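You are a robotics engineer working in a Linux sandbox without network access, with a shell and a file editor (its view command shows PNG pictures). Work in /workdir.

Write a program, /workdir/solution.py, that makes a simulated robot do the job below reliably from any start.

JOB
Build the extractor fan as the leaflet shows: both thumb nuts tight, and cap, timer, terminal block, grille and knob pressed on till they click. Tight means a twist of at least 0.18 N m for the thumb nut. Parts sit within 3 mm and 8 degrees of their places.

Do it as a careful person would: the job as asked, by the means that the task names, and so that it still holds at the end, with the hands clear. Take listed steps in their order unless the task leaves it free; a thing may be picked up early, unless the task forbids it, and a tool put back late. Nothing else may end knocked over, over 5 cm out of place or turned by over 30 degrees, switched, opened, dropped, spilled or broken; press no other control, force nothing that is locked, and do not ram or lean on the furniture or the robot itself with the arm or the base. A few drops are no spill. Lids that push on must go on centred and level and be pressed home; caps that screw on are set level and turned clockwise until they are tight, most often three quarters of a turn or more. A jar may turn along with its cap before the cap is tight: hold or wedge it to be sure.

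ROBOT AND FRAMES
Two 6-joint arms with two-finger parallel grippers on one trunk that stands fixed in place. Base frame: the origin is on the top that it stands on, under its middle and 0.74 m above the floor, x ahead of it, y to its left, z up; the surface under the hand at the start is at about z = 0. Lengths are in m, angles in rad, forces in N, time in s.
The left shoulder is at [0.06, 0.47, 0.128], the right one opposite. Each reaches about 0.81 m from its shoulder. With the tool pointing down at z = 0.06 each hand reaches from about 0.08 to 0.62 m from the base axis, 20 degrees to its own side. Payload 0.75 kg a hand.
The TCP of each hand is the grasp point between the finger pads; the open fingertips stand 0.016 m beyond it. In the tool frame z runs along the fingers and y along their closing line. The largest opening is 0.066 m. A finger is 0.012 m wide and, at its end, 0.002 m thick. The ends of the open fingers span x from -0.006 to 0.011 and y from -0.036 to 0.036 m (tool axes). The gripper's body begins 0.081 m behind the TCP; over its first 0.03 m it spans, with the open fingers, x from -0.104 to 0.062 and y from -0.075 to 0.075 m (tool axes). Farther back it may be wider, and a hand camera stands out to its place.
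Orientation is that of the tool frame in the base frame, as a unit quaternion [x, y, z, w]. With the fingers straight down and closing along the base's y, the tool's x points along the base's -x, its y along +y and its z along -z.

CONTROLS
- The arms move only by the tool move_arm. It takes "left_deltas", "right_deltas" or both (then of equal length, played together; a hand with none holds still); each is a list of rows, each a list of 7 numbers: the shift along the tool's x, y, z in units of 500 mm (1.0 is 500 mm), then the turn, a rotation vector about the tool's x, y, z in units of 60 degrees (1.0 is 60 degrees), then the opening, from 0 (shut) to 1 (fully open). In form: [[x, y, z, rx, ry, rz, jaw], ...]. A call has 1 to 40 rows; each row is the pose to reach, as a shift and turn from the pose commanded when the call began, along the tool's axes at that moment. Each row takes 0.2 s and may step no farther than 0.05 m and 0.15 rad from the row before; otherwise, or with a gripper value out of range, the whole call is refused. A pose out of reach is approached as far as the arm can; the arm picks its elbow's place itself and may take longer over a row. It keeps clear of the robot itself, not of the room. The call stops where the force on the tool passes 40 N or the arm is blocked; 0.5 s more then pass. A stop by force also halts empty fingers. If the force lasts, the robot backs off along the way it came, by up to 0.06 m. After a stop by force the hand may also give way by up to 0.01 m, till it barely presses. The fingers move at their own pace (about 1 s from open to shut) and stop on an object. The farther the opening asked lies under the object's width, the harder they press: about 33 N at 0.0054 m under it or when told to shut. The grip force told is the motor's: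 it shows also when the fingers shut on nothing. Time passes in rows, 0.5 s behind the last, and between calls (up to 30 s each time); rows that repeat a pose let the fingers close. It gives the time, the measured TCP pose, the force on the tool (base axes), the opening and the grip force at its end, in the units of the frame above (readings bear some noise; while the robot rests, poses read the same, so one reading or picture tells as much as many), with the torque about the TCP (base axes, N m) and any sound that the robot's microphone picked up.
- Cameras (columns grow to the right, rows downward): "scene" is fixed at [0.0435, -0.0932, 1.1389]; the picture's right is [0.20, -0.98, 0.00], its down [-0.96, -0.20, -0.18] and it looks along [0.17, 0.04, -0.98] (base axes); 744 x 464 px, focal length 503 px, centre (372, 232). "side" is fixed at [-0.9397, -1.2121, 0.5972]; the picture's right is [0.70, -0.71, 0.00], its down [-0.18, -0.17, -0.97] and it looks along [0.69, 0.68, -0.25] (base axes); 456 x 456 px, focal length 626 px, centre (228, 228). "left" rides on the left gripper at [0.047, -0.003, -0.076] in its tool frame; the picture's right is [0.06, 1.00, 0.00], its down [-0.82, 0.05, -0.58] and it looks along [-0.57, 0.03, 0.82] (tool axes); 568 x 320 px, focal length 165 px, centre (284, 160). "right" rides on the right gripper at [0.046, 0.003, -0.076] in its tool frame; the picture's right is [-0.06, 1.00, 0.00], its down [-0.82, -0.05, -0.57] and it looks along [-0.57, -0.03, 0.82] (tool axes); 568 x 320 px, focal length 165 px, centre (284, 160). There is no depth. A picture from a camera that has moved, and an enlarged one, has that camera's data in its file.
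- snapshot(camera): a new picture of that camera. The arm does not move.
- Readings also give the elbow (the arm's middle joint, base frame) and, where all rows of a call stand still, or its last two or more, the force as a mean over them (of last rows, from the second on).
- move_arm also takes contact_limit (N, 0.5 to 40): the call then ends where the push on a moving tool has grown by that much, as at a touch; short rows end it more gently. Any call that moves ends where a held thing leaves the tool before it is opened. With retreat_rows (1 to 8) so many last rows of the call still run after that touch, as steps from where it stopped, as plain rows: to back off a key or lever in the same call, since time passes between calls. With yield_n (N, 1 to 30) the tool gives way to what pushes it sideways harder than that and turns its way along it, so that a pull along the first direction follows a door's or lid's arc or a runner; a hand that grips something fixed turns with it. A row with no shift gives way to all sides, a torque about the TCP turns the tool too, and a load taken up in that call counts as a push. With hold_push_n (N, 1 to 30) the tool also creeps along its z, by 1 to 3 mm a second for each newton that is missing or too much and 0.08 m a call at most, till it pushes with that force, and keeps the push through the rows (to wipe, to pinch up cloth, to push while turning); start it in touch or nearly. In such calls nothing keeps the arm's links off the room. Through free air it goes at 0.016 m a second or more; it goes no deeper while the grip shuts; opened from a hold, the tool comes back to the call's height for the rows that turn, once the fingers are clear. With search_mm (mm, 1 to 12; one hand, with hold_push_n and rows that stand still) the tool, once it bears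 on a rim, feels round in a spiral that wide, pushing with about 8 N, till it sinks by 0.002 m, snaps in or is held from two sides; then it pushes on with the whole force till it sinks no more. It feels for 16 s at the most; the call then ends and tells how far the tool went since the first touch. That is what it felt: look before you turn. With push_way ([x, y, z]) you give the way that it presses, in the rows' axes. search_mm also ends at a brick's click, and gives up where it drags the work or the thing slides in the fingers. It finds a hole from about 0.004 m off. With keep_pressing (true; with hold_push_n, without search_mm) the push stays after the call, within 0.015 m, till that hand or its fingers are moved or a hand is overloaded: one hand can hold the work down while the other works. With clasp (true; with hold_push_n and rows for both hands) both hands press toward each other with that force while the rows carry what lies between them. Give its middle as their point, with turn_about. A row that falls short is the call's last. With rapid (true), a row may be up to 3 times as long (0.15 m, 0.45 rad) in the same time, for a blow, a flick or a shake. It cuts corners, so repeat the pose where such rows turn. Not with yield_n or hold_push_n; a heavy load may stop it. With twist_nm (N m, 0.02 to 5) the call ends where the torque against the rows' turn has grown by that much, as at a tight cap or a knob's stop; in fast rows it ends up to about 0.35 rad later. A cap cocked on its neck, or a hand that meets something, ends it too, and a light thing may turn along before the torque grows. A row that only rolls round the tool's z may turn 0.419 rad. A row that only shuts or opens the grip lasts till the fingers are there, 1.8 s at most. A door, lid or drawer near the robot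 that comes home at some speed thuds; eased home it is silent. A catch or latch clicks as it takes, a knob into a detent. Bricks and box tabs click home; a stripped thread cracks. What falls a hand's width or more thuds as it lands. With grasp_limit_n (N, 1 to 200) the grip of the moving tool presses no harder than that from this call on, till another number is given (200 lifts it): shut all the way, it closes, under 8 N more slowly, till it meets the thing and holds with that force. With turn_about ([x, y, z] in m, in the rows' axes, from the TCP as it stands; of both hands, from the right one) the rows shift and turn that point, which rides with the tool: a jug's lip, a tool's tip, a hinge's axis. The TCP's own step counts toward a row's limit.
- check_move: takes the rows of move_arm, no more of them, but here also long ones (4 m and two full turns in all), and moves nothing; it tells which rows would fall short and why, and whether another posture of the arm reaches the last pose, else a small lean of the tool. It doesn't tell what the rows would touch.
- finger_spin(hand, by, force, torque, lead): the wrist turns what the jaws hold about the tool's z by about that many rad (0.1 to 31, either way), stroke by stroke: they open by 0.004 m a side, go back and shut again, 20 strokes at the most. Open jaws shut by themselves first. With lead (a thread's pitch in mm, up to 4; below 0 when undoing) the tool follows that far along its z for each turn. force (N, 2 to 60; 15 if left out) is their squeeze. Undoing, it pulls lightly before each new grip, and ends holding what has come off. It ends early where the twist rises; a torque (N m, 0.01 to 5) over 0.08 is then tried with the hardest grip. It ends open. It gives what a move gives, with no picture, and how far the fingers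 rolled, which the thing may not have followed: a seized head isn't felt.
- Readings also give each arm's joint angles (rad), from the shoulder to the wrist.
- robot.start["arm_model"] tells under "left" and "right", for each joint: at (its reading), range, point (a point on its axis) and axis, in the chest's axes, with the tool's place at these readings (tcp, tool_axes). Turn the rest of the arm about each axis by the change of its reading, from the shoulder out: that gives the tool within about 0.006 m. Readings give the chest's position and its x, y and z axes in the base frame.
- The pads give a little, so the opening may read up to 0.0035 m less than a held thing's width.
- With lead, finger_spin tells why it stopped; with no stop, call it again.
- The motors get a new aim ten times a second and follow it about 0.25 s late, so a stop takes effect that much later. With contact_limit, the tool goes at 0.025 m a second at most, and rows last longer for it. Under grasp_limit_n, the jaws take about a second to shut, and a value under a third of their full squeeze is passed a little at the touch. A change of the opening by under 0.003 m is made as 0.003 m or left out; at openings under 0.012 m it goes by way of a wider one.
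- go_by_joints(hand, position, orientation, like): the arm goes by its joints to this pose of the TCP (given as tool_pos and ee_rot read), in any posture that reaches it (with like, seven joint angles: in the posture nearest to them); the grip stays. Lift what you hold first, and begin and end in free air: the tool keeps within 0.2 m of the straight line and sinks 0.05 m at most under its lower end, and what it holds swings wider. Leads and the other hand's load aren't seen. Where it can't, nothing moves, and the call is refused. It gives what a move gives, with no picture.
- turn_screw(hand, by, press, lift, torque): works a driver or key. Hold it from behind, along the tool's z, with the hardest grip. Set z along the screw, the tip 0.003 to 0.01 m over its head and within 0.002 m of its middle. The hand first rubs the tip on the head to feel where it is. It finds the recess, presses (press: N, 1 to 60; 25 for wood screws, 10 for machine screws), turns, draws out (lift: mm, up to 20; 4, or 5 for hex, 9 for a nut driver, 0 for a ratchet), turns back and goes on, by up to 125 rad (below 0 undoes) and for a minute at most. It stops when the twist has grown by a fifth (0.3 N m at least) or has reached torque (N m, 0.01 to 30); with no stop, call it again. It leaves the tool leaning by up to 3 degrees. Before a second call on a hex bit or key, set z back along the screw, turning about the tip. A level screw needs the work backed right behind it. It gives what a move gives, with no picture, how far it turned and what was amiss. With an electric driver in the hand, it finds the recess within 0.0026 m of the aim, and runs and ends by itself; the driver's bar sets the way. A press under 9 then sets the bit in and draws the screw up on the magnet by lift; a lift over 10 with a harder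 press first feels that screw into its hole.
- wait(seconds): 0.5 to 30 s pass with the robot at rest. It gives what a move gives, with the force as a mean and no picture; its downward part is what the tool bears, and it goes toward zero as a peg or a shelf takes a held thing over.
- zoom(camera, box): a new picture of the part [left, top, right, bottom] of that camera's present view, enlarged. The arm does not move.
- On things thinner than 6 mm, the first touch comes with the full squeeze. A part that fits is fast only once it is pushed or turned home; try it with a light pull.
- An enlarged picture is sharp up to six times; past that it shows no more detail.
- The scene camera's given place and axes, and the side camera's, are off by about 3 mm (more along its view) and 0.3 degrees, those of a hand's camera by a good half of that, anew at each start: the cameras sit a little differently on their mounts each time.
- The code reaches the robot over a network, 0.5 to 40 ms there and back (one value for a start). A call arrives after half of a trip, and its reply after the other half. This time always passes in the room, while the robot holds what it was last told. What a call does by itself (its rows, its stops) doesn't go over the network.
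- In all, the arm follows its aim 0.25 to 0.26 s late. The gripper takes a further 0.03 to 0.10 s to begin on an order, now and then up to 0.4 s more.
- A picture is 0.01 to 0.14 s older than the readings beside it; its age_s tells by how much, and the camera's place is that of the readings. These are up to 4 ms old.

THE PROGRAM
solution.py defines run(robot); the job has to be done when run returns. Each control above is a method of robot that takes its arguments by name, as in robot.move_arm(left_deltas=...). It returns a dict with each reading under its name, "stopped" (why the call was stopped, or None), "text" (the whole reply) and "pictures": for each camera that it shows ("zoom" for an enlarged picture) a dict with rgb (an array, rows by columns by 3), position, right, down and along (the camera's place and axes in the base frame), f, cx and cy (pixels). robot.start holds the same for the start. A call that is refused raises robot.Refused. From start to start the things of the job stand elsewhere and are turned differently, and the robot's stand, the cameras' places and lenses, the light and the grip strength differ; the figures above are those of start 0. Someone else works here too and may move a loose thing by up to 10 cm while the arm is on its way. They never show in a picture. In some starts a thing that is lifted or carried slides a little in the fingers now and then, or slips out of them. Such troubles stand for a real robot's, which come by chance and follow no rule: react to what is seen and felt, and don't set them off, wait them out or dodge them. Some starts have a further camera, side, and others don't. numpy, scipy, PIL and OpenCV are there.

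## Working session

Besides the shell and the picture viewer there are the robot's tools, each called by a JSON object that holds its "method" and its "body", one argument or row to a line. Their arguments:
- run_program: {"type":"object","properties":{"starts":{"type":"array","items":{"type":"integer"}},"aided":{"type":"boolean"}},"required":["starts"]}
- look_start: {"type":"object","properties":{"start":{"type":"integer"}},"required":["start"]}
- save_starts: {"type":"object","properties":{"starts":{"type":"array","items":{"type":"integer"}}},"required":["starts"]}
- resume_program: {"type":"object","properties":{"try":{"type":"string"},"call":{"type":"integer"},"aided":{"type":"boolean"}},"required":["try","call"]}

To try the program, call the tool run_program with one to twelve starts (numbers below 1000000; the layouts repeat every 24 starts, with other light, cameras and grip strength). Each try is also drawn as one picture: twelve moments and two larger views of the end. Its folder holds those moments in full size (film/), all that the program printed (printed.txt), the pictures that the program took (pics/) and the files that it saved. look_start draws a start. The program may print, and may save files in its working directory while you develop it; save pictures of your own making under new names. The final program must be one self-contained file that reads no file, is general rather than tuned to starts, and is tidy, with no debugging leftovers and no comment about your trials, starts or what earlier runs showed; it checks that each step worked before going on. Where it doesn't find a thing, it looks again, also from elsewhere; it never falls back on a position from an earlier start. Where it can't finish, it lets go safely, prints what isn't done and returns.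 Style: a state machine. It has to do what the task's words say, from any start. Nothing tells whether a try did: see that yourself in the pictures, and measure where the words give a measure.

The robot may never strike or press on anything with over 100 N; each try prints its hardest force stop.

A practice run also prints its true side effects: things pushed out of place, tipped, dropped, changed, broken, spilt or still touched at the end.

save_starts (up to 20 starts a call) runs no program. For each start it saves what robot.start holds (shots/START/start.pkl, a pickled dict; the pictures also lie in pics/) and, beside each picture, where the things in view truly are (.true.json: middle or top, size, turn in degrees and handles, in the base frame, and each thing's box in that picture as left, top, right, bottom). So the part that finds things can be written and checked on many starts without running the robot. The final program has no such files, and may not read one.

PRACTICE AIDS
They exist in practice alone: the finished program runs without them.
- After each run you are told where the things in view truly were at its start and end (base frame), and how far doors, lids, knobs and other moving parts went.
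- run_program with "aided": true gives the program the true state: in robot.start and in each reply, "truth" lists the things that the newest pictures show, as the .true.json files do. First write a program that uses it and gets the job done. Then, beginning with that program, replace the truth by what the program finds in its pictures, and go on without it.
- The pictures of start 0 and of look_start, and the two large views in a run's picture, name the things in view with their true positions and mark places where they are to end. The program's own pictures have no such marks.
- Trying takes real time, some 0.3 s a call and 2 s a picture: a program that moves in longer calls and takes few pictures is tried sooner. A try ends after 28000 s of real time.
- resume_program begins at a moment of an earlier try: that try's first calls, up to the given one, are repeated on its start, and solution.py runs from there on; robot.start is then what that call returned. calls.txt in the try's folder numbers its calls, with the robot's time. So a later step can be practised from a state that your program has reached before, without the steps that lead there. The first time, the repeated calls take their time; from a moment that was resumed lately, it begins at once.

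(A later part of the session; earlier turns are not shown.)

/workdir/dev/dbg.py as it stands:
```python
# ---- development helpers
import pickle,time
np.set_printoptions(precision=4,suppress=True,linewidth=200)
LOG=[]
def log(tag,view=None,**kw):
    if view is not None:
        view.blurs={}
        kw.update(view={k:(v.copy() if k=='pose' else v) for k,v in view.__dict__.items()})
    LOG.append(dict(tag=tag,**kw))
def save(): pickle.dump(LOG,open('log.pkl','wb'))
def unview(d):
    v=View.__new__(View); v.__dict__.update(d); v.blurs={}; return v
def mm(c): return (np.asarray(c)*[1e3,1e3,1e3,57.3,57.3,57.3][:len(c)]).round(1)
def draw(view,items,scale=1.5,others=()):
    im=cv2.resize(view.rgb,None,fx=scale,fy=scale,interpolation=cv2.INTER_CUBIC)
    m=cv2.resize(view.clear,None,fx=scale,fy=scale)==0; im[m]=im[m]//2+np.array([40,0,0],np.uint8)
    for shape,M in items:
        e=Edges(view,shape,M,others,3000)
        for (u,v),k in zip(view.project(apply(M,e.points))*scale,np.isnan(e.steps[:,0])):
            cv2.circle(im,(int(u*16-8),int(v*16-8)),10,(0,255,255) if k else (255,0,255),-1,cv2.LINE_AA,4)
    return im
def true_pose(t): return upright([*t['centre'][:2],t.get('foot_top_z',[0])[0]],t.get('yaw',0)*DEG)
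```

View /workdir/pics/show.png

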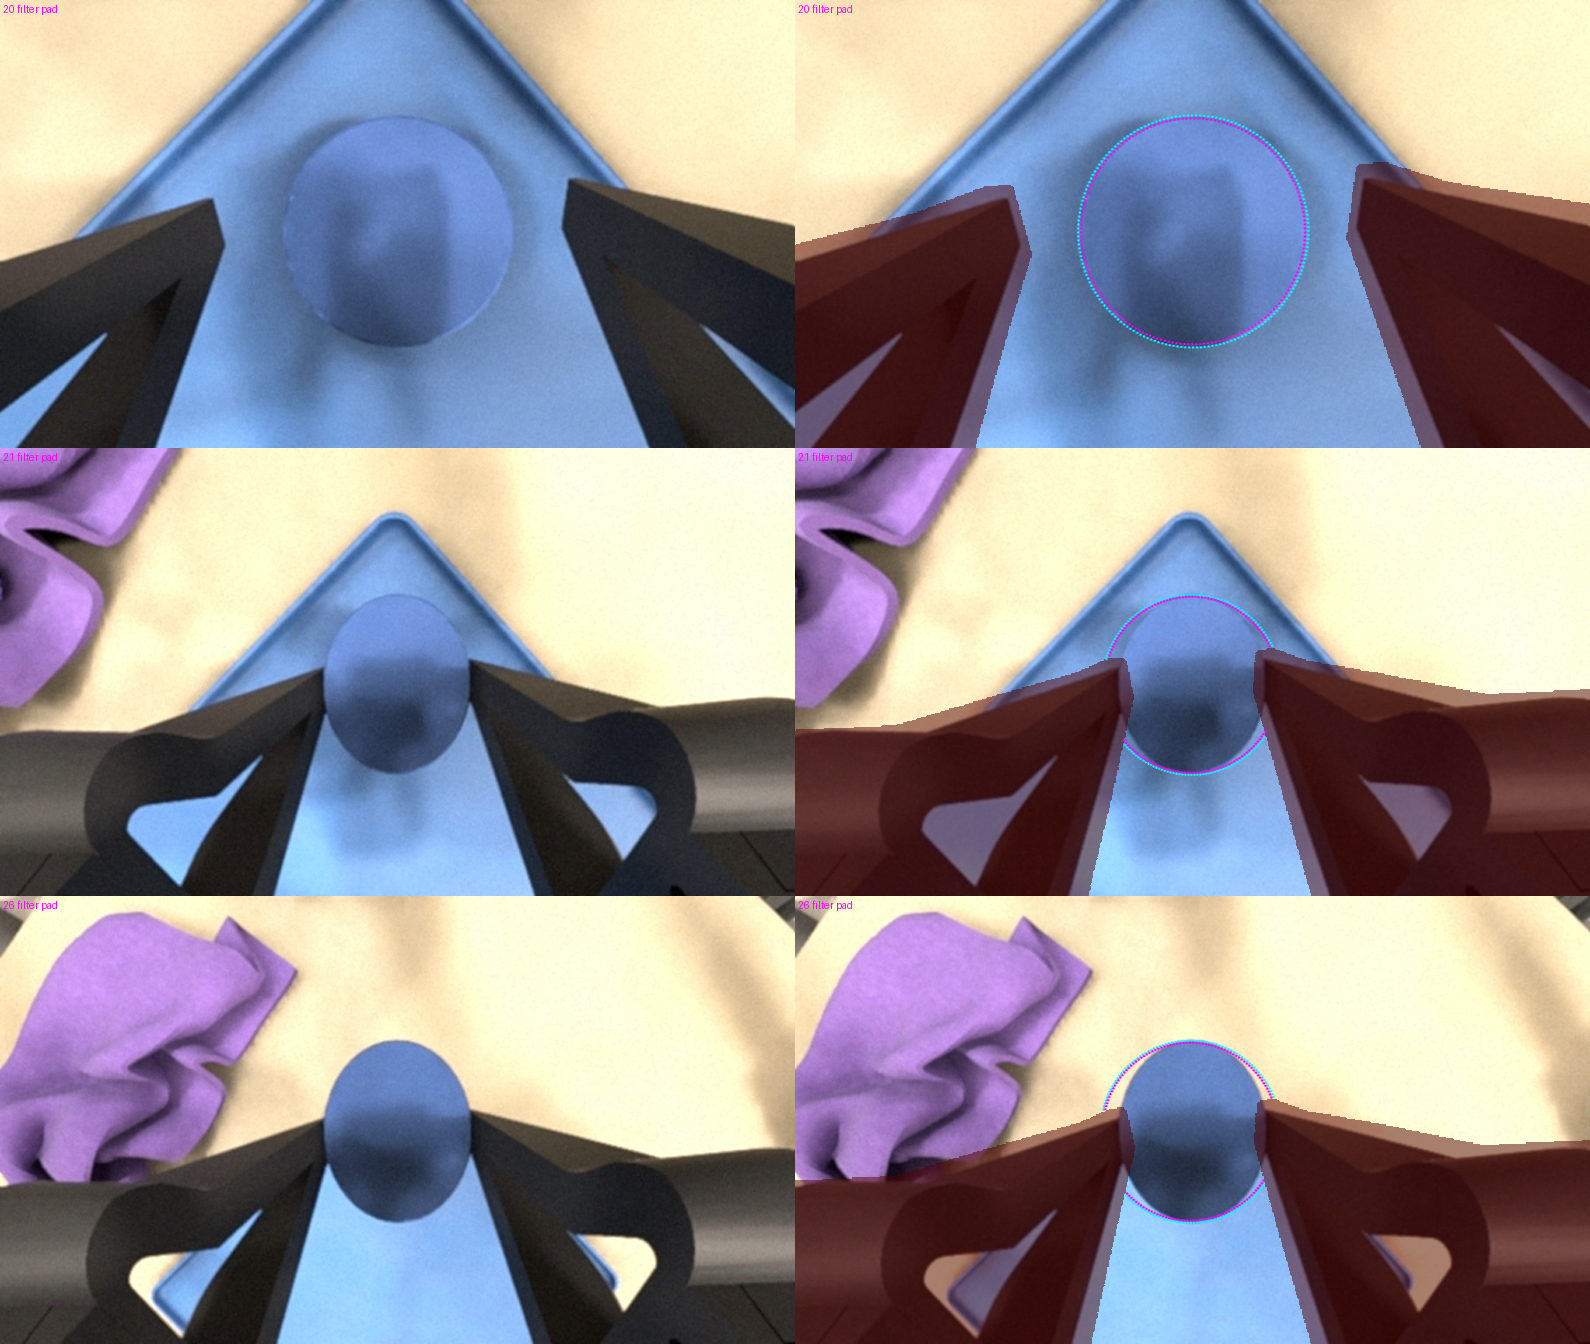

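```bash
cd /workdir && ls && wc -l src/*.py && cat mk.sh && cat dev/trace.py
```

```text
dev
mk.sh
pics
runs
shots
solution.py
src
start0
   77 src/a_math.py
  327 src/b_vision.py
   98 src/c_shapes.py
  293 src/d_arm.py
  188 src/e_parts.py
  250 src/f_bench.py
  386 src/g_job.py
 1619 total
#!/bin/bash
# mk.sh [run call]: a traced program, optionally resuming at a state of an earlier run
cd /workdir; cat src/[a-z]_*.py dev/dbg.py > dev/core.py; cat dev/core.py dev/trace.py > solution.py
if [ -n "$1" ]; then python - "$@" <<'P'
import sys,pickle,glob,zlib,base64
d=glob.glob(f'runs/{sys.argv[1]}*')[0]; S,st=pickle.load(open(d+'/states.pkl','rb'))
c=[s for s in S if s[0]==int(sys.argv[2]) and (len(sys.argv)<4 or s[1]==sys.argv[3])][0]
open('solution.py','a').write('import zlib,base64\nRESUME=zlib.decompress(base64.b64decode(%r))\n'%base64.b64encode(zlib.compress(pickle.dumps((*c,st)))))
print(d,c[:2])
P
fi
[ -f dev/extra.py ] && cat dev/extra.py >> solution.py
python -c "import solution"


# ---- tracing, checkpoints
import traceback, io
RESUME=None
class Proxy:
    def __init__(self,robot,n=0): self._r=robot; self.n=n; self.start=robot.start; self.Refused=robot.Refused; self.last=robot.start
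    def __getattr__(self,k):
        f=getattr(self._r,k)
        def g(**kw):
            self.n+=1; r=f(**kw)
            if k not in('snapshot','zoom'):
                self.last=r
                extra=[l for l in r['text'].split('\n') if l and not l.startswith(('left_','right_','t:','chest','stops so far','left joints allow','right joints allow'))]
                if extra: print('    !',self.n,extra)
            return r
        return g
def wrap(cls,name):
    def deco(h):
        f=getattr(cls,name); setattr(cls,name,lambda *a,**k:h(f,*a,**k))
    return deco
_fit=fit; LAST=[]
def fit(views,shape,pose,*a,**k):
    r=_fit(views,shape,pose,*a,**k); LAST.append((views[0],r[0],r[1])); return r
def pack(view):
    d={k:v for k,v in view.__dict__.items() if k!='blurs'}; d['pose']=d['pose'].copy(); d['clear']=cv2.imencode('.png',d['clear'])[1] if d['clear'].ndim==2 and d['clear'].shape[1]>1 else d['clear']; d['rgb']=None if d['rgb'] is None else cv2.imencode('.jpg',d['rgb'],[1,97])[1]; return d
def unpack(d):
    v=unview(dict(d)); v.rgb=cv2.imdecode(d['rgb'],1); v.clear=cv2.imdecode(d['clear'],0); return v
def world(J): return [(p.name,p.pose.copy() if p.known else None,'arm' if isinstance(p.host,Arm) else p.host and p.host.name) for p in J.parts+J.trays]
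@wrap(Bench,'measure')
def _(f,J,arm,part,doubt,view=None):
    p0=part; part=J.face_of(part); before=part.pose.copy(); LAST.clear()
    try: f(J,arm,p0,doubt,view)
    finally:
        print('    see',len(LOG),part.name,' '.join('%.2f'%l[2] for l in LAST),mm(between(before,part.pose)))
        LOG.append(dict(tag=part.name,view=pack(LAST[0][0]),M=part.pose.copy(),before=before,world=world(J),doubt=doubt,i=J.parts.index(part)))
@wrap(Bench,'measure_load')
def _(f,J,arm,part):
    before=part.pose.copy(); LAST.clear()
    try: f(J,arm,part)
    finally:
        c=between(before,part.pose); T=arm.pose[:3,:3].T; pads=apply(arm.pose,PADS)
        print('    load',len(LOG),part.name,'%.2f (%.2f)'%(LAST[-1][2],max(l[2] for l in LAST[:-1])),mm(np.r_[T@(apply(part.pose@inv(before),pads)-pads),T@c[3:]]))
        LOG.append(dict(tag=part.name,view=pack(LAST[0][0]),M=part.pose.copy(),before=before,world=world(J),load=arm.pose,i=J.parts.index(part)))
_rec=recognise
def recognise(view,part,spot,reach,others=()):
    r=_rec(view,part,spot,reach,others)
    if hasattr(view,'tool'):
        print('    rec',len(LOG),part.name,'%.2f'%r[0],mm(apply(r[1],part.size*UP/2)-spot),'tilt %d'%(tilt_of(r[1])/DEG)); LOG.append(dict(tag=part.name,view=pack(view),M=r[1],world=world(JOB),rec=spot))
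    return r
@wrap(Bench,'take_stock')
def _(f,J,view):
    w=world(J); d=pack(view); f(J,view); w2=world(J)
    print('    stock',len(LOG),[(n,None if b is None else mm(b[:2,3]).round().tolist()) for (n,a,_),(_,b,_) in zip(w,w2) if b is None or a is not None and np.abs(a-b).max()>1e-6]); LOG.append(dict(tag='stock',view=d,world=w2,was=w))
@wrap(Arm,'calibrate')
def _(f,A,s,*a):
    r=f(A,s,*a); LOG.append(dict(tag='cal',view=pack(LAST[-1][0]),M=LAST[-1][1],score=LAST[-1][2],sight=s[-1],side=A.side))
    if len(s)>=7: print('    cal',r[1].round(1),mm(between(a[0],r[0])))
    return r
def rel(A):
    p=JOB.part
    if p.host is A and p.on and JOB.spot is None: return mm(np.r_[(p.pose[:3,3]-apply(p.on.pose,p.seat))])
    return ''
@wrap(Arm,'settle')
def _(f,A,pose,*a):
    n=A.robot.n; f(A,pose,*a); print('    settle',A.robot.n-n,mm(between(pose,A.pose)))
@wrap(Arm,'push')
def _(f,A,d,F):
    p=A.pose; f(A,d,F); print('    push %.1f %g'%(d/MM,F),mm(between(p,A.pose)),rel(A),A.reply[A.side+'_contact_force'])
@wrap(Arm,'twist')
def _(f,A,a):
    r=f(A,a); OUT.write(' %.2f'%r); return r
@wrap(Arm,'regain_aim')
def _(f,A):
    f(A); print('    regain',((A.joints-A.aim-A.sag(A.joints))*1e3).round(1))
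@wrap(Arm,'grip')
def _(f,A,o,*a):
    f(A,o,*a)
    if o==0: print('    grip',A.opening,A.reply[A.side+'_finger_force'])
def snapshot(J):
    idx=lambda x:None if x is None else x.side if isinstance(x,Arm) else J.parts.index(x)
    return dict(arms=[{k:getattr(a,k) for k in('flaws','jaw','aim','heading','astray','mount','reply','told','joints','opening','sounds','shunned')}|{'reply':{k:v for k,v in a.reply.items() if k not in('pictures','truth')},'wide':pack(a.wide)|{'rgb':None}} for a in J.arms],
      parts=[(idx(p.host),p.local,p.ruled_out,p.fast) for p in J.parts+J.trays],todo=[idx(p) for p in J.todo],cal=[a.side for a in J.calibrated],arm=J.arm.side,scene=pack(J.scene)|{'rgb':None},
      rest={k:v for k,v in J.__dict__.items() if isinstance(v,(int,float,bool,str,np.ndarray,type(None)))})
def restore(J,S):
    get=lambda x:None if x is None else getattr(J,x) if isinstance(x,str) else J.parts[x]
    for a,d in zip(J.arms,S['arms']): a.__dict__.update(d); a.wide=unview(d['wide'])
    for p,(h,l,r,*x) in zip(J.parts+J.trays,S['parts']): p.host,p.local,p.ruled_out,p.fast=get(h),l,r,bool(x and x[0])
    J.todo=[get(i) for i in S['todo']]; J.calibrated=[get(s) for s in S['cal']]; J.arm=get(S['arm']); J.scene=unview(S['scene']); J.__dict__.update(S['rest'])
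    if J.held_width is None: J.held_width=J.arm.opening
STATES=[]
def _state(name):
    @wrap(Job,name)
    def _(f,J):
        print('[%d] %s %s t=%d'%(J.robot.n,name,J.todo[0].name if J.todo else '',J.robot.last.get('t',0))); STATES.append((J.robot.n,name,pickle.dumps(snapshot(J))))
        return f(J)
for _n in 'survey learn_left learn_right place_plate inspect find_top plan pick relay mount steady tighten press check recover finish sweep give_up'.split():
    if hasattr(Job,_n): _state(_n)
def run(robot):
    global JOB
    try:
        if RESUME:
            n,name,S,start=pickle.loads(RESUME); px=Proxy(robot,n); px.start=start; JOB=Job(px); restore(JOB,pickle.loads(S)); JOB.run(getattr(JOB,name))
        else:
            JOB=Job(Proxy(robot)); JOB.run(JOB.survey)
    except SystemExit: pass
    except Exception: traceback.print_exc(file=sys.stdout)
    finally:
        save(); st=dict(JOB.robot.start); st['pictures']={k:{**v,'rgb':v['rgb']*0} for k,v in st['pictures'].items()}; pickle.dump((STATES,st),open('states.pkl','wb'))
        import builtins; open('trace.txt','w').write(OUT.getvalue()); builtins.print('\n'.join(l for l in OUT.getvalue().split('\n') if not l.startswith((' ','[')) and 'in place' not in l)[-700:],'left:',[p.name for p in JOB.todo])
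import sys
OUT=io.StringIO()
_print=print
def print(*a,**k): _print(*a,file=OUT)
traceback.print_exc=lambda file=None:OUT.write(traceback.format_exc()+'CRASH\n')
```

```bash
cd /workdir && cat src/a_math.py src/b_vision.py
```

```text
import functools
import itertools

import cv2
import numpy as np
from numpy.linalg import inv, norm
from scipy.spatial.transform import Rotation

MM = 1e-3
DEG = np.pi / 180
UP = np.array([0., 0., 1.])


# ---------------------------------------------------------------- poses

def frame(axes=None, origin=(0, 0, 0)):
    pose = np.eye(4)
    if axes is not None:
        pose[:3, :3] = axes
    pose[:3, 3] = origin
    return pose


def turn(vector):
    return cv2.Rodrigues(np.asarray(vector, float))[0]


def turn_y(angle):
    c, s = np.cos(angle), np.sin(angle)
    return np.array([[c, 0, s], [0, 1, 0], [-s, 0, c]])


def turn_z(angle):
    c, s = np.cos(angle), np.sin(angle)
    return np.array([[c, -s, 0], [s, c, 0], [0, 0, 1]])


def apply(pose, points):
    return np.asarray(points) @ pose[:3, :3].T + pose[:3, 3]


def moved(pose, change):
    """The pose shifted by change[:3] and turned about its own origin by change[3:]."""
    return frame(turn(change[3:]) @ pose[:3, :3], pose[:3, 3] + change[:3])


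def between(a, b):
    """The change that takes pose a to pose b."""
    spin = Rotation.from_matrix(b[:3, :3] @ a[:3, :3].T).as_rotvec()
    return np.r_[b[:3, 3] - a[:3, 3], spin]


def raised(pose, height):
    return frame(pose[:3, :3], pose[:3, 3] + height * UP)


def upright(origin, yaw=0.):
    return frame(turn_z(yaw), origin)


def yaw_of(pose):
    return np.arctan2(pose[1, 0] - pose[0, 1], pose[0, 0] + pose[1, 1])


def tilt_of(pose):
    return np.arccos(np.clip(pose[2, 2], -1, 1))


def wrapped(angle):
    return (angle + np.pi) % (2 * np.pi) - np.pi


def tool_pose(origin, yaw=0., lean=0.):
    """Fingers down, the camera behind them as seen along yaw; lean > 0 lowers the camera's side."""
    return frame(turn_z(yaw) @ turn_y(np.pi - lean), origin)


# ---------------------------------------------------------------- fitting shapes to pictures

ANY = (np.nan,) * 3     # the colour of a surface that mirrors its surroundings


class View:
    """A picture and the pose of its camera."""

    def __init__(self, picture):
        self.rgb = picture['rgb']
        self.focal = picture['f']
        self.centre = np.array([picture['cx'], picture['cy']])
        axes = np.array([picture['right'], picture['down'], picture['along']]).T
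        self.told = frame(Rotation.from_matrix(axes).as_matrix(), picture['position'])
        self.pose = self.told
        self.size = np.array(self.rgb.shape[1::-1])
        self.clear = np.ones(self.rgb.shape[:2], np.uint8)
        self.blurs = {}

    def blurred(self, sigma):
        if sigma not in self.blurs:
            self.blurs[sigma] = cv2.GaussianBlur(self.rgb.astype('f4'), (0, 0), sigma)
        return self.blurs[sigma]

    def project(self, points):
        local = (np.asarray(points) - self.pose[:3, 3]) @ self.pose[:3, :3]
        return self.focal * local[..., :2] / np.maximum(local[..., 2:], MM) + self.centre

    def rays(self, pixels):
        flat = (np.asarray(pixels, float) - self.centre) / self.focal
        return np.concatenate([flat, np.ones_like(flat[..., :1])], -1) @ self.pose[:3, :3].T

    def at_height(self, pixels, height):
        rays, eye = self.rays(pixels), self.pose[:3, 3]
        return eye + rays * (height - eye[2]) / rays[..., 2:]

    def sample(self, pixels, sigma):
        grid = (pixels.reshape(len(pixels), -1, 2) - .5).astype('f4')
        values = cv2.remap(self.blurred(sigma), grid, None, cv2.INTER_LINEAR,
                           borderMode=cv2.BORDER_REPLICATE)
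        return values.reshape(pixels.shape[:-1] + (3,))

    def shows(self, pixels):
        cell = np.floor(pixels).astype(int)
        good = ((cell > 2) & (cell < self.size - 3)).all(1)
        good[good] = self.clear[cell[good, 1], cell[good, 0]] > 0
        return good

    def cover(self, points, margin=0):
        """Mark the convex hull of these points as hidden."""
        hull = cv2.convexHull(np.clip(self.project(points), -2e4, 2e4).astype('i4'))
        cv2.fillConvexPoly(self.clear, hull, 0)
        if margin:
            cv2.polylines(self.clear, [hull], True, 0, 2 * margin)


class Shape:
    """A solid made of boxes and turned profiles (given in mm), with points along its edges."""

    def __init__(self, spacing=1.):
        self.spacing = spacing
        self.boxes, self.cones = np.zeros((0, 11)), np.zeros((0, 10))
        self.points, self.tangents, self.soft = np.zeros((0, 3)), np.zeros((0, 3)), np.zeros(0, bool)

    def steps(self, length):
        count = max(2, int(length / self.spacing))
        return (np.arange(count) + .5) / count

    def add_edge(self, points, tangents, soft=False):
        self.points = np.vstack([self.points, points * MM])
        self.soft = np.r_[self.soft, [soft] * len(points)]
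        self.tangents = np.vstack([self.tangents, np.broadcast_to(tangents, points.shape)])

    def line(self, a, b):
        self.add_edge(a + self.steps(norm(b - a))[:, None] * (b - a), (b - a) / norm(b - a))

    def circle(self, x, y, radius, z, soft):
        angle = self.steps(2 * np.pi * radius) * 2 * np.pi
        c, s = np.cos(angle), np.sin(angle)
        self.add_edge(np.c_[x + radius * c, y + radius * s, z + 0 * c], np.c_[-s, c, 0 * c], soft)

    def box(self, x, y, dx, dy, z0, z1, colour, yaw=0., edges='top foot sides'):
        """edges may name: top, ridge (the long edges of the top), foot, sides."""
        sizes = np.array([x, y, (z0 + z1) / 2, dx / 2, dy / 2, (z1 - z0) / 2]) * MM
        self.boxes = np.vstack([self.boxes, [*sizes, np.cos(yaw), np.sin(yaw), *colour]])
        corners = [turn_z(yaw) @ [a * dx / 2, b * dy / 2, 0] + [x, y, 0]
                   for a, b in ((1, 1), (-1, 1), (-1, -1), (1, -1))]
        for k, (a, b) in enumerate(zip(corners, corners[1:] + corners)):
            if 'top' in edges or 'ridge' in edges and k % 2 == (dx < dy):
                self.line(a + z1 * UP, b + z1 * UP)
            if 'foot' in edges:
                self.line(a + z0 * UP, b + z0 * UP)
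            if 'sides' in edges:
                self.line(a + z0 * UP, a + z1 * UP)
        return self

    def lathe(self, profile, colour, x=0., y=0., soft=(), outlined=True):
        """profile: (radius, z[, colour from here on]), from the outer foot up and inward.

        soft lists the corners of the profile that show only where they form the contour."""
        for a, b in zip(profile, profile[1:]):
            colour = a[2] if len(a) > 2 else colour
            sizes = np.array([x, y, *a[:2], *b[:2]]) * MM
            self.cones = np.vstack([self.cones, [*sizes, outlined, *colour]])
        for k, (radius, z, *_) in enumerate(profile):
            if outlined and radius > 0:
                self.circle(x, y, radius, z, k in soft)
        return self

    def outline(self, eye):
        """Edge points and tangents, with the contours of the round sides as seen from eye."""
        points, tangents = [self.points], [self.tangents]
        for x, y, r0, z0, r1, z1, outlined in self.cones[:, :7]:
            if not outlined or z1 - z0 < 2 * MM:
                continue
            slope = (r1 - r0) / (z1 - z0)
            cosine = (r0 + slope * (eye[2] - z0)) / np.hypot(eye[0] - x, eye[1] - y)
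            if abs(cosine) > .98:
                continue
            t = self.steps((z1 - z0) / MM)
            for sign in (-1, 1):
                angle = np.arctan2(eye[1] - y, eye[0] - x) + sign * np.arccos(cosine)
                c, s, radius = np.cos(angle), np.sin(angle), r0 + t * (r1 - r0)
                points.append(np.c_[x + radius * c, y + radius * s, z0 + t * (z1 - z0)])
                tangents.append(np.tile([slope * c, slope * s, 1], (len(t), 1)))
        return np.vstack(points), np.vstack(tangents)

    def distance(self, points):
        """How far each point is from the solid."""
        offset = points[:, None] - self.boxes[:, :3]
        x, y, z, c, s = *offset.transpose(2, 0, 1), *self.boxes[:, 6:8].T
        beyond = np.abs(np.stack([c * x + s * y, c * y - s * x, z], -1)) - self.boxes[:, 3:6]
        x, y, r0, z0, r1, z1 = self.cones[:, :6].T
        radius = np.hypot(points[:, :1] - x, points[:, 1:2] - y)
        aside = np.maximum(np.minimum(r0, r1) - radius, radius - np.maximum(r0, r1))
        above = points[:, 2:] - np.maximum(z0, z1)
        return np.c_[norm(np.maximum(beyond, 0), axis=2),
                     np.hypot(np.maximum(aside, 0), np.maximum(above, 0))].min(1)

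    def cast(self, eye, rays):
        """Depth, normal and colour of the first surface that each ray meets."""
        depth = np.full(len(rays), np.inf)
        normal, colour = np.zeros((len(rays), 3)), np.full((len(rays), 3), np.nan)
        with np.errstate(divide='ignore', invalid='ignore'):
            for solids, hit in ((self.boxes, hit_boxes), (self.cones, hit_cones)):
                if len(solids):
                    new_depth, new_normal, which = hit(solids, eye, rays)
                    nearer = new_depth < depth
                    depth[nearer], normal[nearer] = new_depth[nearer], new_normal[nearer]
                    colour[nearer] = solids[which[nearer], -3:]
        return depth, normal, colour


def hit_boxes(boxes, eye, rays):
    c, s = boxes[:, 6], boxes[:, 7]
    x, y, z = (eye - boxes[:, :3]).T
    dx, dy, dz = rays.T[..., None]
    start = np.array([c * x + s * y, c * y - s * x, z])[:, None]
    way = np.array([c * dx + s * dy, c * dy - s * dx, dz + 0 * c])
    middle, half = -start / way, boxes[:, 3:6].T[:, None] / np.abs(way)
    near = middle - half
    depth = near.max(0)
    depth[~((depth < (middle + half).min(0)) & (depth > 0))] = np.inf
    i, which = np.arange(len(rays)), depth.argmin(1)
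    face = near[:, i, which].argmax(0)
    nx, ny, nz = np.eye(3)[face].T * -np.sign(way[face, i, which])
    c, s = c[which], s[which]
    return depth[i, which], np.c_[c * nx - s * ny, s * nx + c * ny, nz], which


def hit_cones(cones, eye, rays):
    x, y, r0, z0, r1, z1 = cones[:, :6].T
    x, y = eye[0] - x, eye[1] - y
    dx, dy, dz = rays.T[..., None]
    flat = np.abs(z1 - z0) < 1e-7
    slope = np.where(flat, 0, (r1 - r0) / (z1 - z0))
    r = r0 + slope * (eye[2] - z0)
    a, b = dx * dx + dy * dy - (slope * dz) ** 2, x * dx + y * dy - r * slope * dz
    root = np.sqrt(b * b - a * (x * x + y * y - r * r))
    depth = np.where(flat, (z0 - eye[2]) / dz, (-b - np.sign(z1 - z0) * root) / a)
    x, y, z = x + depth * dx, y + depth * dy, eye[2] + depth * dz
    r = np.hypot(x, y)
    within = np.where(flat, (r - r0) * (r - r1), (z - z0) * (z - z1)) <= 0
    depth = np.where(within & (depth > 0), depth, np.inf)
    i, which = np.arange(len(rays)), depth.argmin(1)
    length = np.hypot(r1 - r0, z1 - z0)
    outward = ((z1 - z0) / length)[which] / r[i, which]
    normal = np.c_[x[i, which] * outward, y[i, which] * outward, ((r0 - r1) / length)[which]]
    return depth[i, which], normal, which


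class Edges:
    """The edge points of a shape that a view shows, and the change of colour expected across them."""

    def __init__(self, view, shape, pose, others=(), limit=1400):
        self.view = view
        eye = apply(inv(pose), view.pose[:3, 3])
        self.points, self.tangents = shape.outline(eye)
        self.index = np.arange(len(self.points))
        self.steps = np.zeros_like(self.points)
        ahead = (apply(pose, self.points) - view.pose[:3, 3]) @ view.pose[:3, 2]
        seen = np.flatnonzero(view.shows(view.project(apply(pose, self.points))) & (ahead > .01))
        if len(seen) > limit:
            seen = seen[np.linspace(0, len(seen) - 1, limit).astype(int)]
        self.keep(seen)
        if not len(seen):
            return
        ahead = ahead[seen]
        pixels, along, across = self.drawn(pose)
        beside = np.vstack([pixels + 1.2 * across, pixels - 1.2 * across])
        depth, normal, colour = shape.cast(eye, view.rays(beside) @ pose[:3, :3])
        colour *= .55 + .45 * np.clip(normal @ pose[2, :3], -.3, 1)[:, None]
        depth, step = depth.reshape(2, -1), colour[:len(seen)] - colour[len(seen):]
        slack = .5 * MM + 8 * ahead / view.focal
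        with np.errstate(invalid='ignore', divide='ignore'):
            contour = ~(np.abs(depth[0] - depth[1]) < 2 * slack)
            faint = norm(step, axis=1) < 12
            self.steps = step / norm(step, axis=1)[:, None]
        self.steps[faint] = np.nan
        curved = self.index >= len(shape.points)
        soft = np.r_[shape.soft, True][np.where(curved, -1, self.index)]
        good = (np.abs(depth.min(0) - ahead) < slack + 7 * MM * curved) & (contour | ~(faint | soft))
        beside = np.vstack([pixels + 3 * across, pixels - 3 * across])
        for other, place in others:
            depth = other.cast(apply(inv(place), view.pose[:3, 3]), view.rays(beside) @ place[:3, :3])[0]
            good &= depth.reshape(2, -1).min(0) > ahead - MM
        self.keep(good)

    def __len__(self):
        return len(self.points)

    def keep(self, which):
        self.points, self.tangents = self.points[which], self.tangents[which]
        self.steps, self.index = self.steps[which], self.index[which]

    def drawn(self, pose):
        """Pixels, with the directions along and across the edge."""
        pixels = self.view.project(apply(pose, self.points))
        along = self.view.project(apply(pose, self.points + .1 * MM * self.tangents)) - pixels
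        along /= norm(along, axis=1)[:, None] + 1e-12
        return pixels, along, along[:, ::-1] * [1, -1]

    def contrast(self, a, b):
        """How well the colours on the two sides (point, place, rgb) agree with an edge."""
        expected = ((a - b) * np.nan_to_num(self.steps)[:, None]).sum(-1)
        value = np.where(np.isnan(self.steps[:, :1]), .8 * norm(a - b, axis=-1), expected)
        return np.maximum(value, 0) / ((a + b).mean(-1) / 2 + 60)

    def match(self, pose, reach):
        """Look for the picture's edge within about reach pixels across each point."""
        pixels, along, self.across = self.drawn(pose)
        cell = max(1, round(reach / 6))
        count = int(np.ceil(reach / cell)) + 2
        offsets = np.arange(-count, count + 1) * float(cell)
        line = pixels[:, None] + offsets[:, None] * self.across[:, None]
        colour = sum(self.view.sample(line + k * along[:, None], .7 * cell) for k in (-2, 0, 2)) / 3
        value, offsets = self.contrast(colour[:, 2:], colour[:, :-2]), offsets[2:-2]
        before, peak, after = value[:, :-2], value[:, 1:-1], value[:, 2:]
        merit = (peak > before) * (peak >= after) * peak / (peak + .15) * np.exp(-.75 * (offsets / reach) ** 2)
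        i, j = np.arange(len(self)), merit.argmax(1)
        before, peak, after = before[i, j], peak[i, j], after[i, j]
        fine = np.clip(.5 * (before - after) / np.minimum(before - 2 * peak + after, -1e-9), -.5, .5)
        self.found = pixels + (offsets[j] + cell * fine)[:, None] * self.across
        self.weight = (merit[i, j] > 0) * peak ** 2 / (peak ** 2 + .06 ** 2)

    def misfit(self, pose):
        """Distances to the matched edges in pixels, and how they depend on a change of pose."""
        view, world = self.view, apply(pose, self.points)
        local = apply(inv(view.pose), world)
        slope = np.c_[self.across, -(self.across * local[:, :2]).sum(1) / local[:, 2]]
        slope = slope * (view.focal / local[:, 2:]) @ view.pose[:3, :3].T
        distance = ((self.found - view.project(world)) * self.across).sum(1)
        return distance, np.c_[slope, np.cross(world - pose[:3, 3], slope)]


def fit(views, shape, pose, spread, reaches=(10, 6, 4, 2.5, 2.5), others=(), prior=None):
    """Pull a shape onto the pictures' edges; spread is the doubt about each part of the prior pose,
    or a matrix whose columns are the changes that it may have undergone.

    Returns the pose, the share of its edges that were found, and its covariance."""
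    prior = pose if prior is None else prior
    changes = np.diag(spread) if np.ndim(spread) == 1 else spread
    stiffness = inv(changes @ changes.T)
    drawn_at = None
    for reach in reaches:
        if drawn_at is None or np.abs(between(drawn_at, pose) * [1, 1, 1, .05, .05, .05]).max() > MM:
            edges = [e for e in (Edges(view, shape, pose, others) for view in views) if len(e)]
            drawn_at = pose
        if sum(map(len, edges)) < 12:
            return prior, 0., inv(stiffness)
        for edge in edges:
            edge.match(pose, reach)
        strength = np.concatenate([edge.weight for edge in edges])
        for width in (.6, .35, .35, .35):
            distance, slope = (np.concatenate(x) for x in zip(*(edge.misfit(pose) for edge in edges)))
            agree = strength / (1 + (distance / (reach * width)) ** 2) ** 2
            weight = agree * min(1, 60 / max(agree.sum(), 1)) / max(1, reach / 4) ** 2
            normal = slope.T @ (slope * weight[:, None]) + stiffness
            pull = slope.T @ (weight * distance) + stiffness @ between(pose, prior)
            pose = moved(pose, np.linalg.solve(normal, pull))
    return pose, agree.mean(), inv(normal)


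def best_shift(view, shape, pose, reach, others=()):
    """Slide the shape's edges over the picture; returns the best score and its shift in pixels."""
    edges = Edges(view, shape, pose, others, 300)
    if len(edges) < 10:
        return 0., np.zeros(2)
    pixels, _, across = edges.drawn(pose)
    cell = max(1.5, reach / 14)
    ticks = np.arange(-int(reach / cell), int(reach / cell) + 1) * cell
    shifts = np.stack(np.meshgrid(ticks, ticks), -1).reshape(-1, 2)
    sides = [view.sample((pixels + sign * cell * across)[:, None] + shifts, round(.7 * cell, 1))
             for sign in (1, -1)]
    value = edges.contrast(*sides)
    score = (value / (value + .12)).mean(0)
    return score.max(), shifts[score.argmax()]


def shifted_in(view, pose, shift):
    """The pose swung about the camera, so that it moves by shift in the picture."""
    pixel = np.clip(view.project(pose[:3, 3]), 0, view.size)
    a, b = view.rays(pixel), view.rays(pixel + shift)
    swing, eye = turn(np.cross(a, b) / norm(a) / norm(b)), view.pose[:3, 3]
    return frame(swing, eye - swing @ eye) @ pose
```

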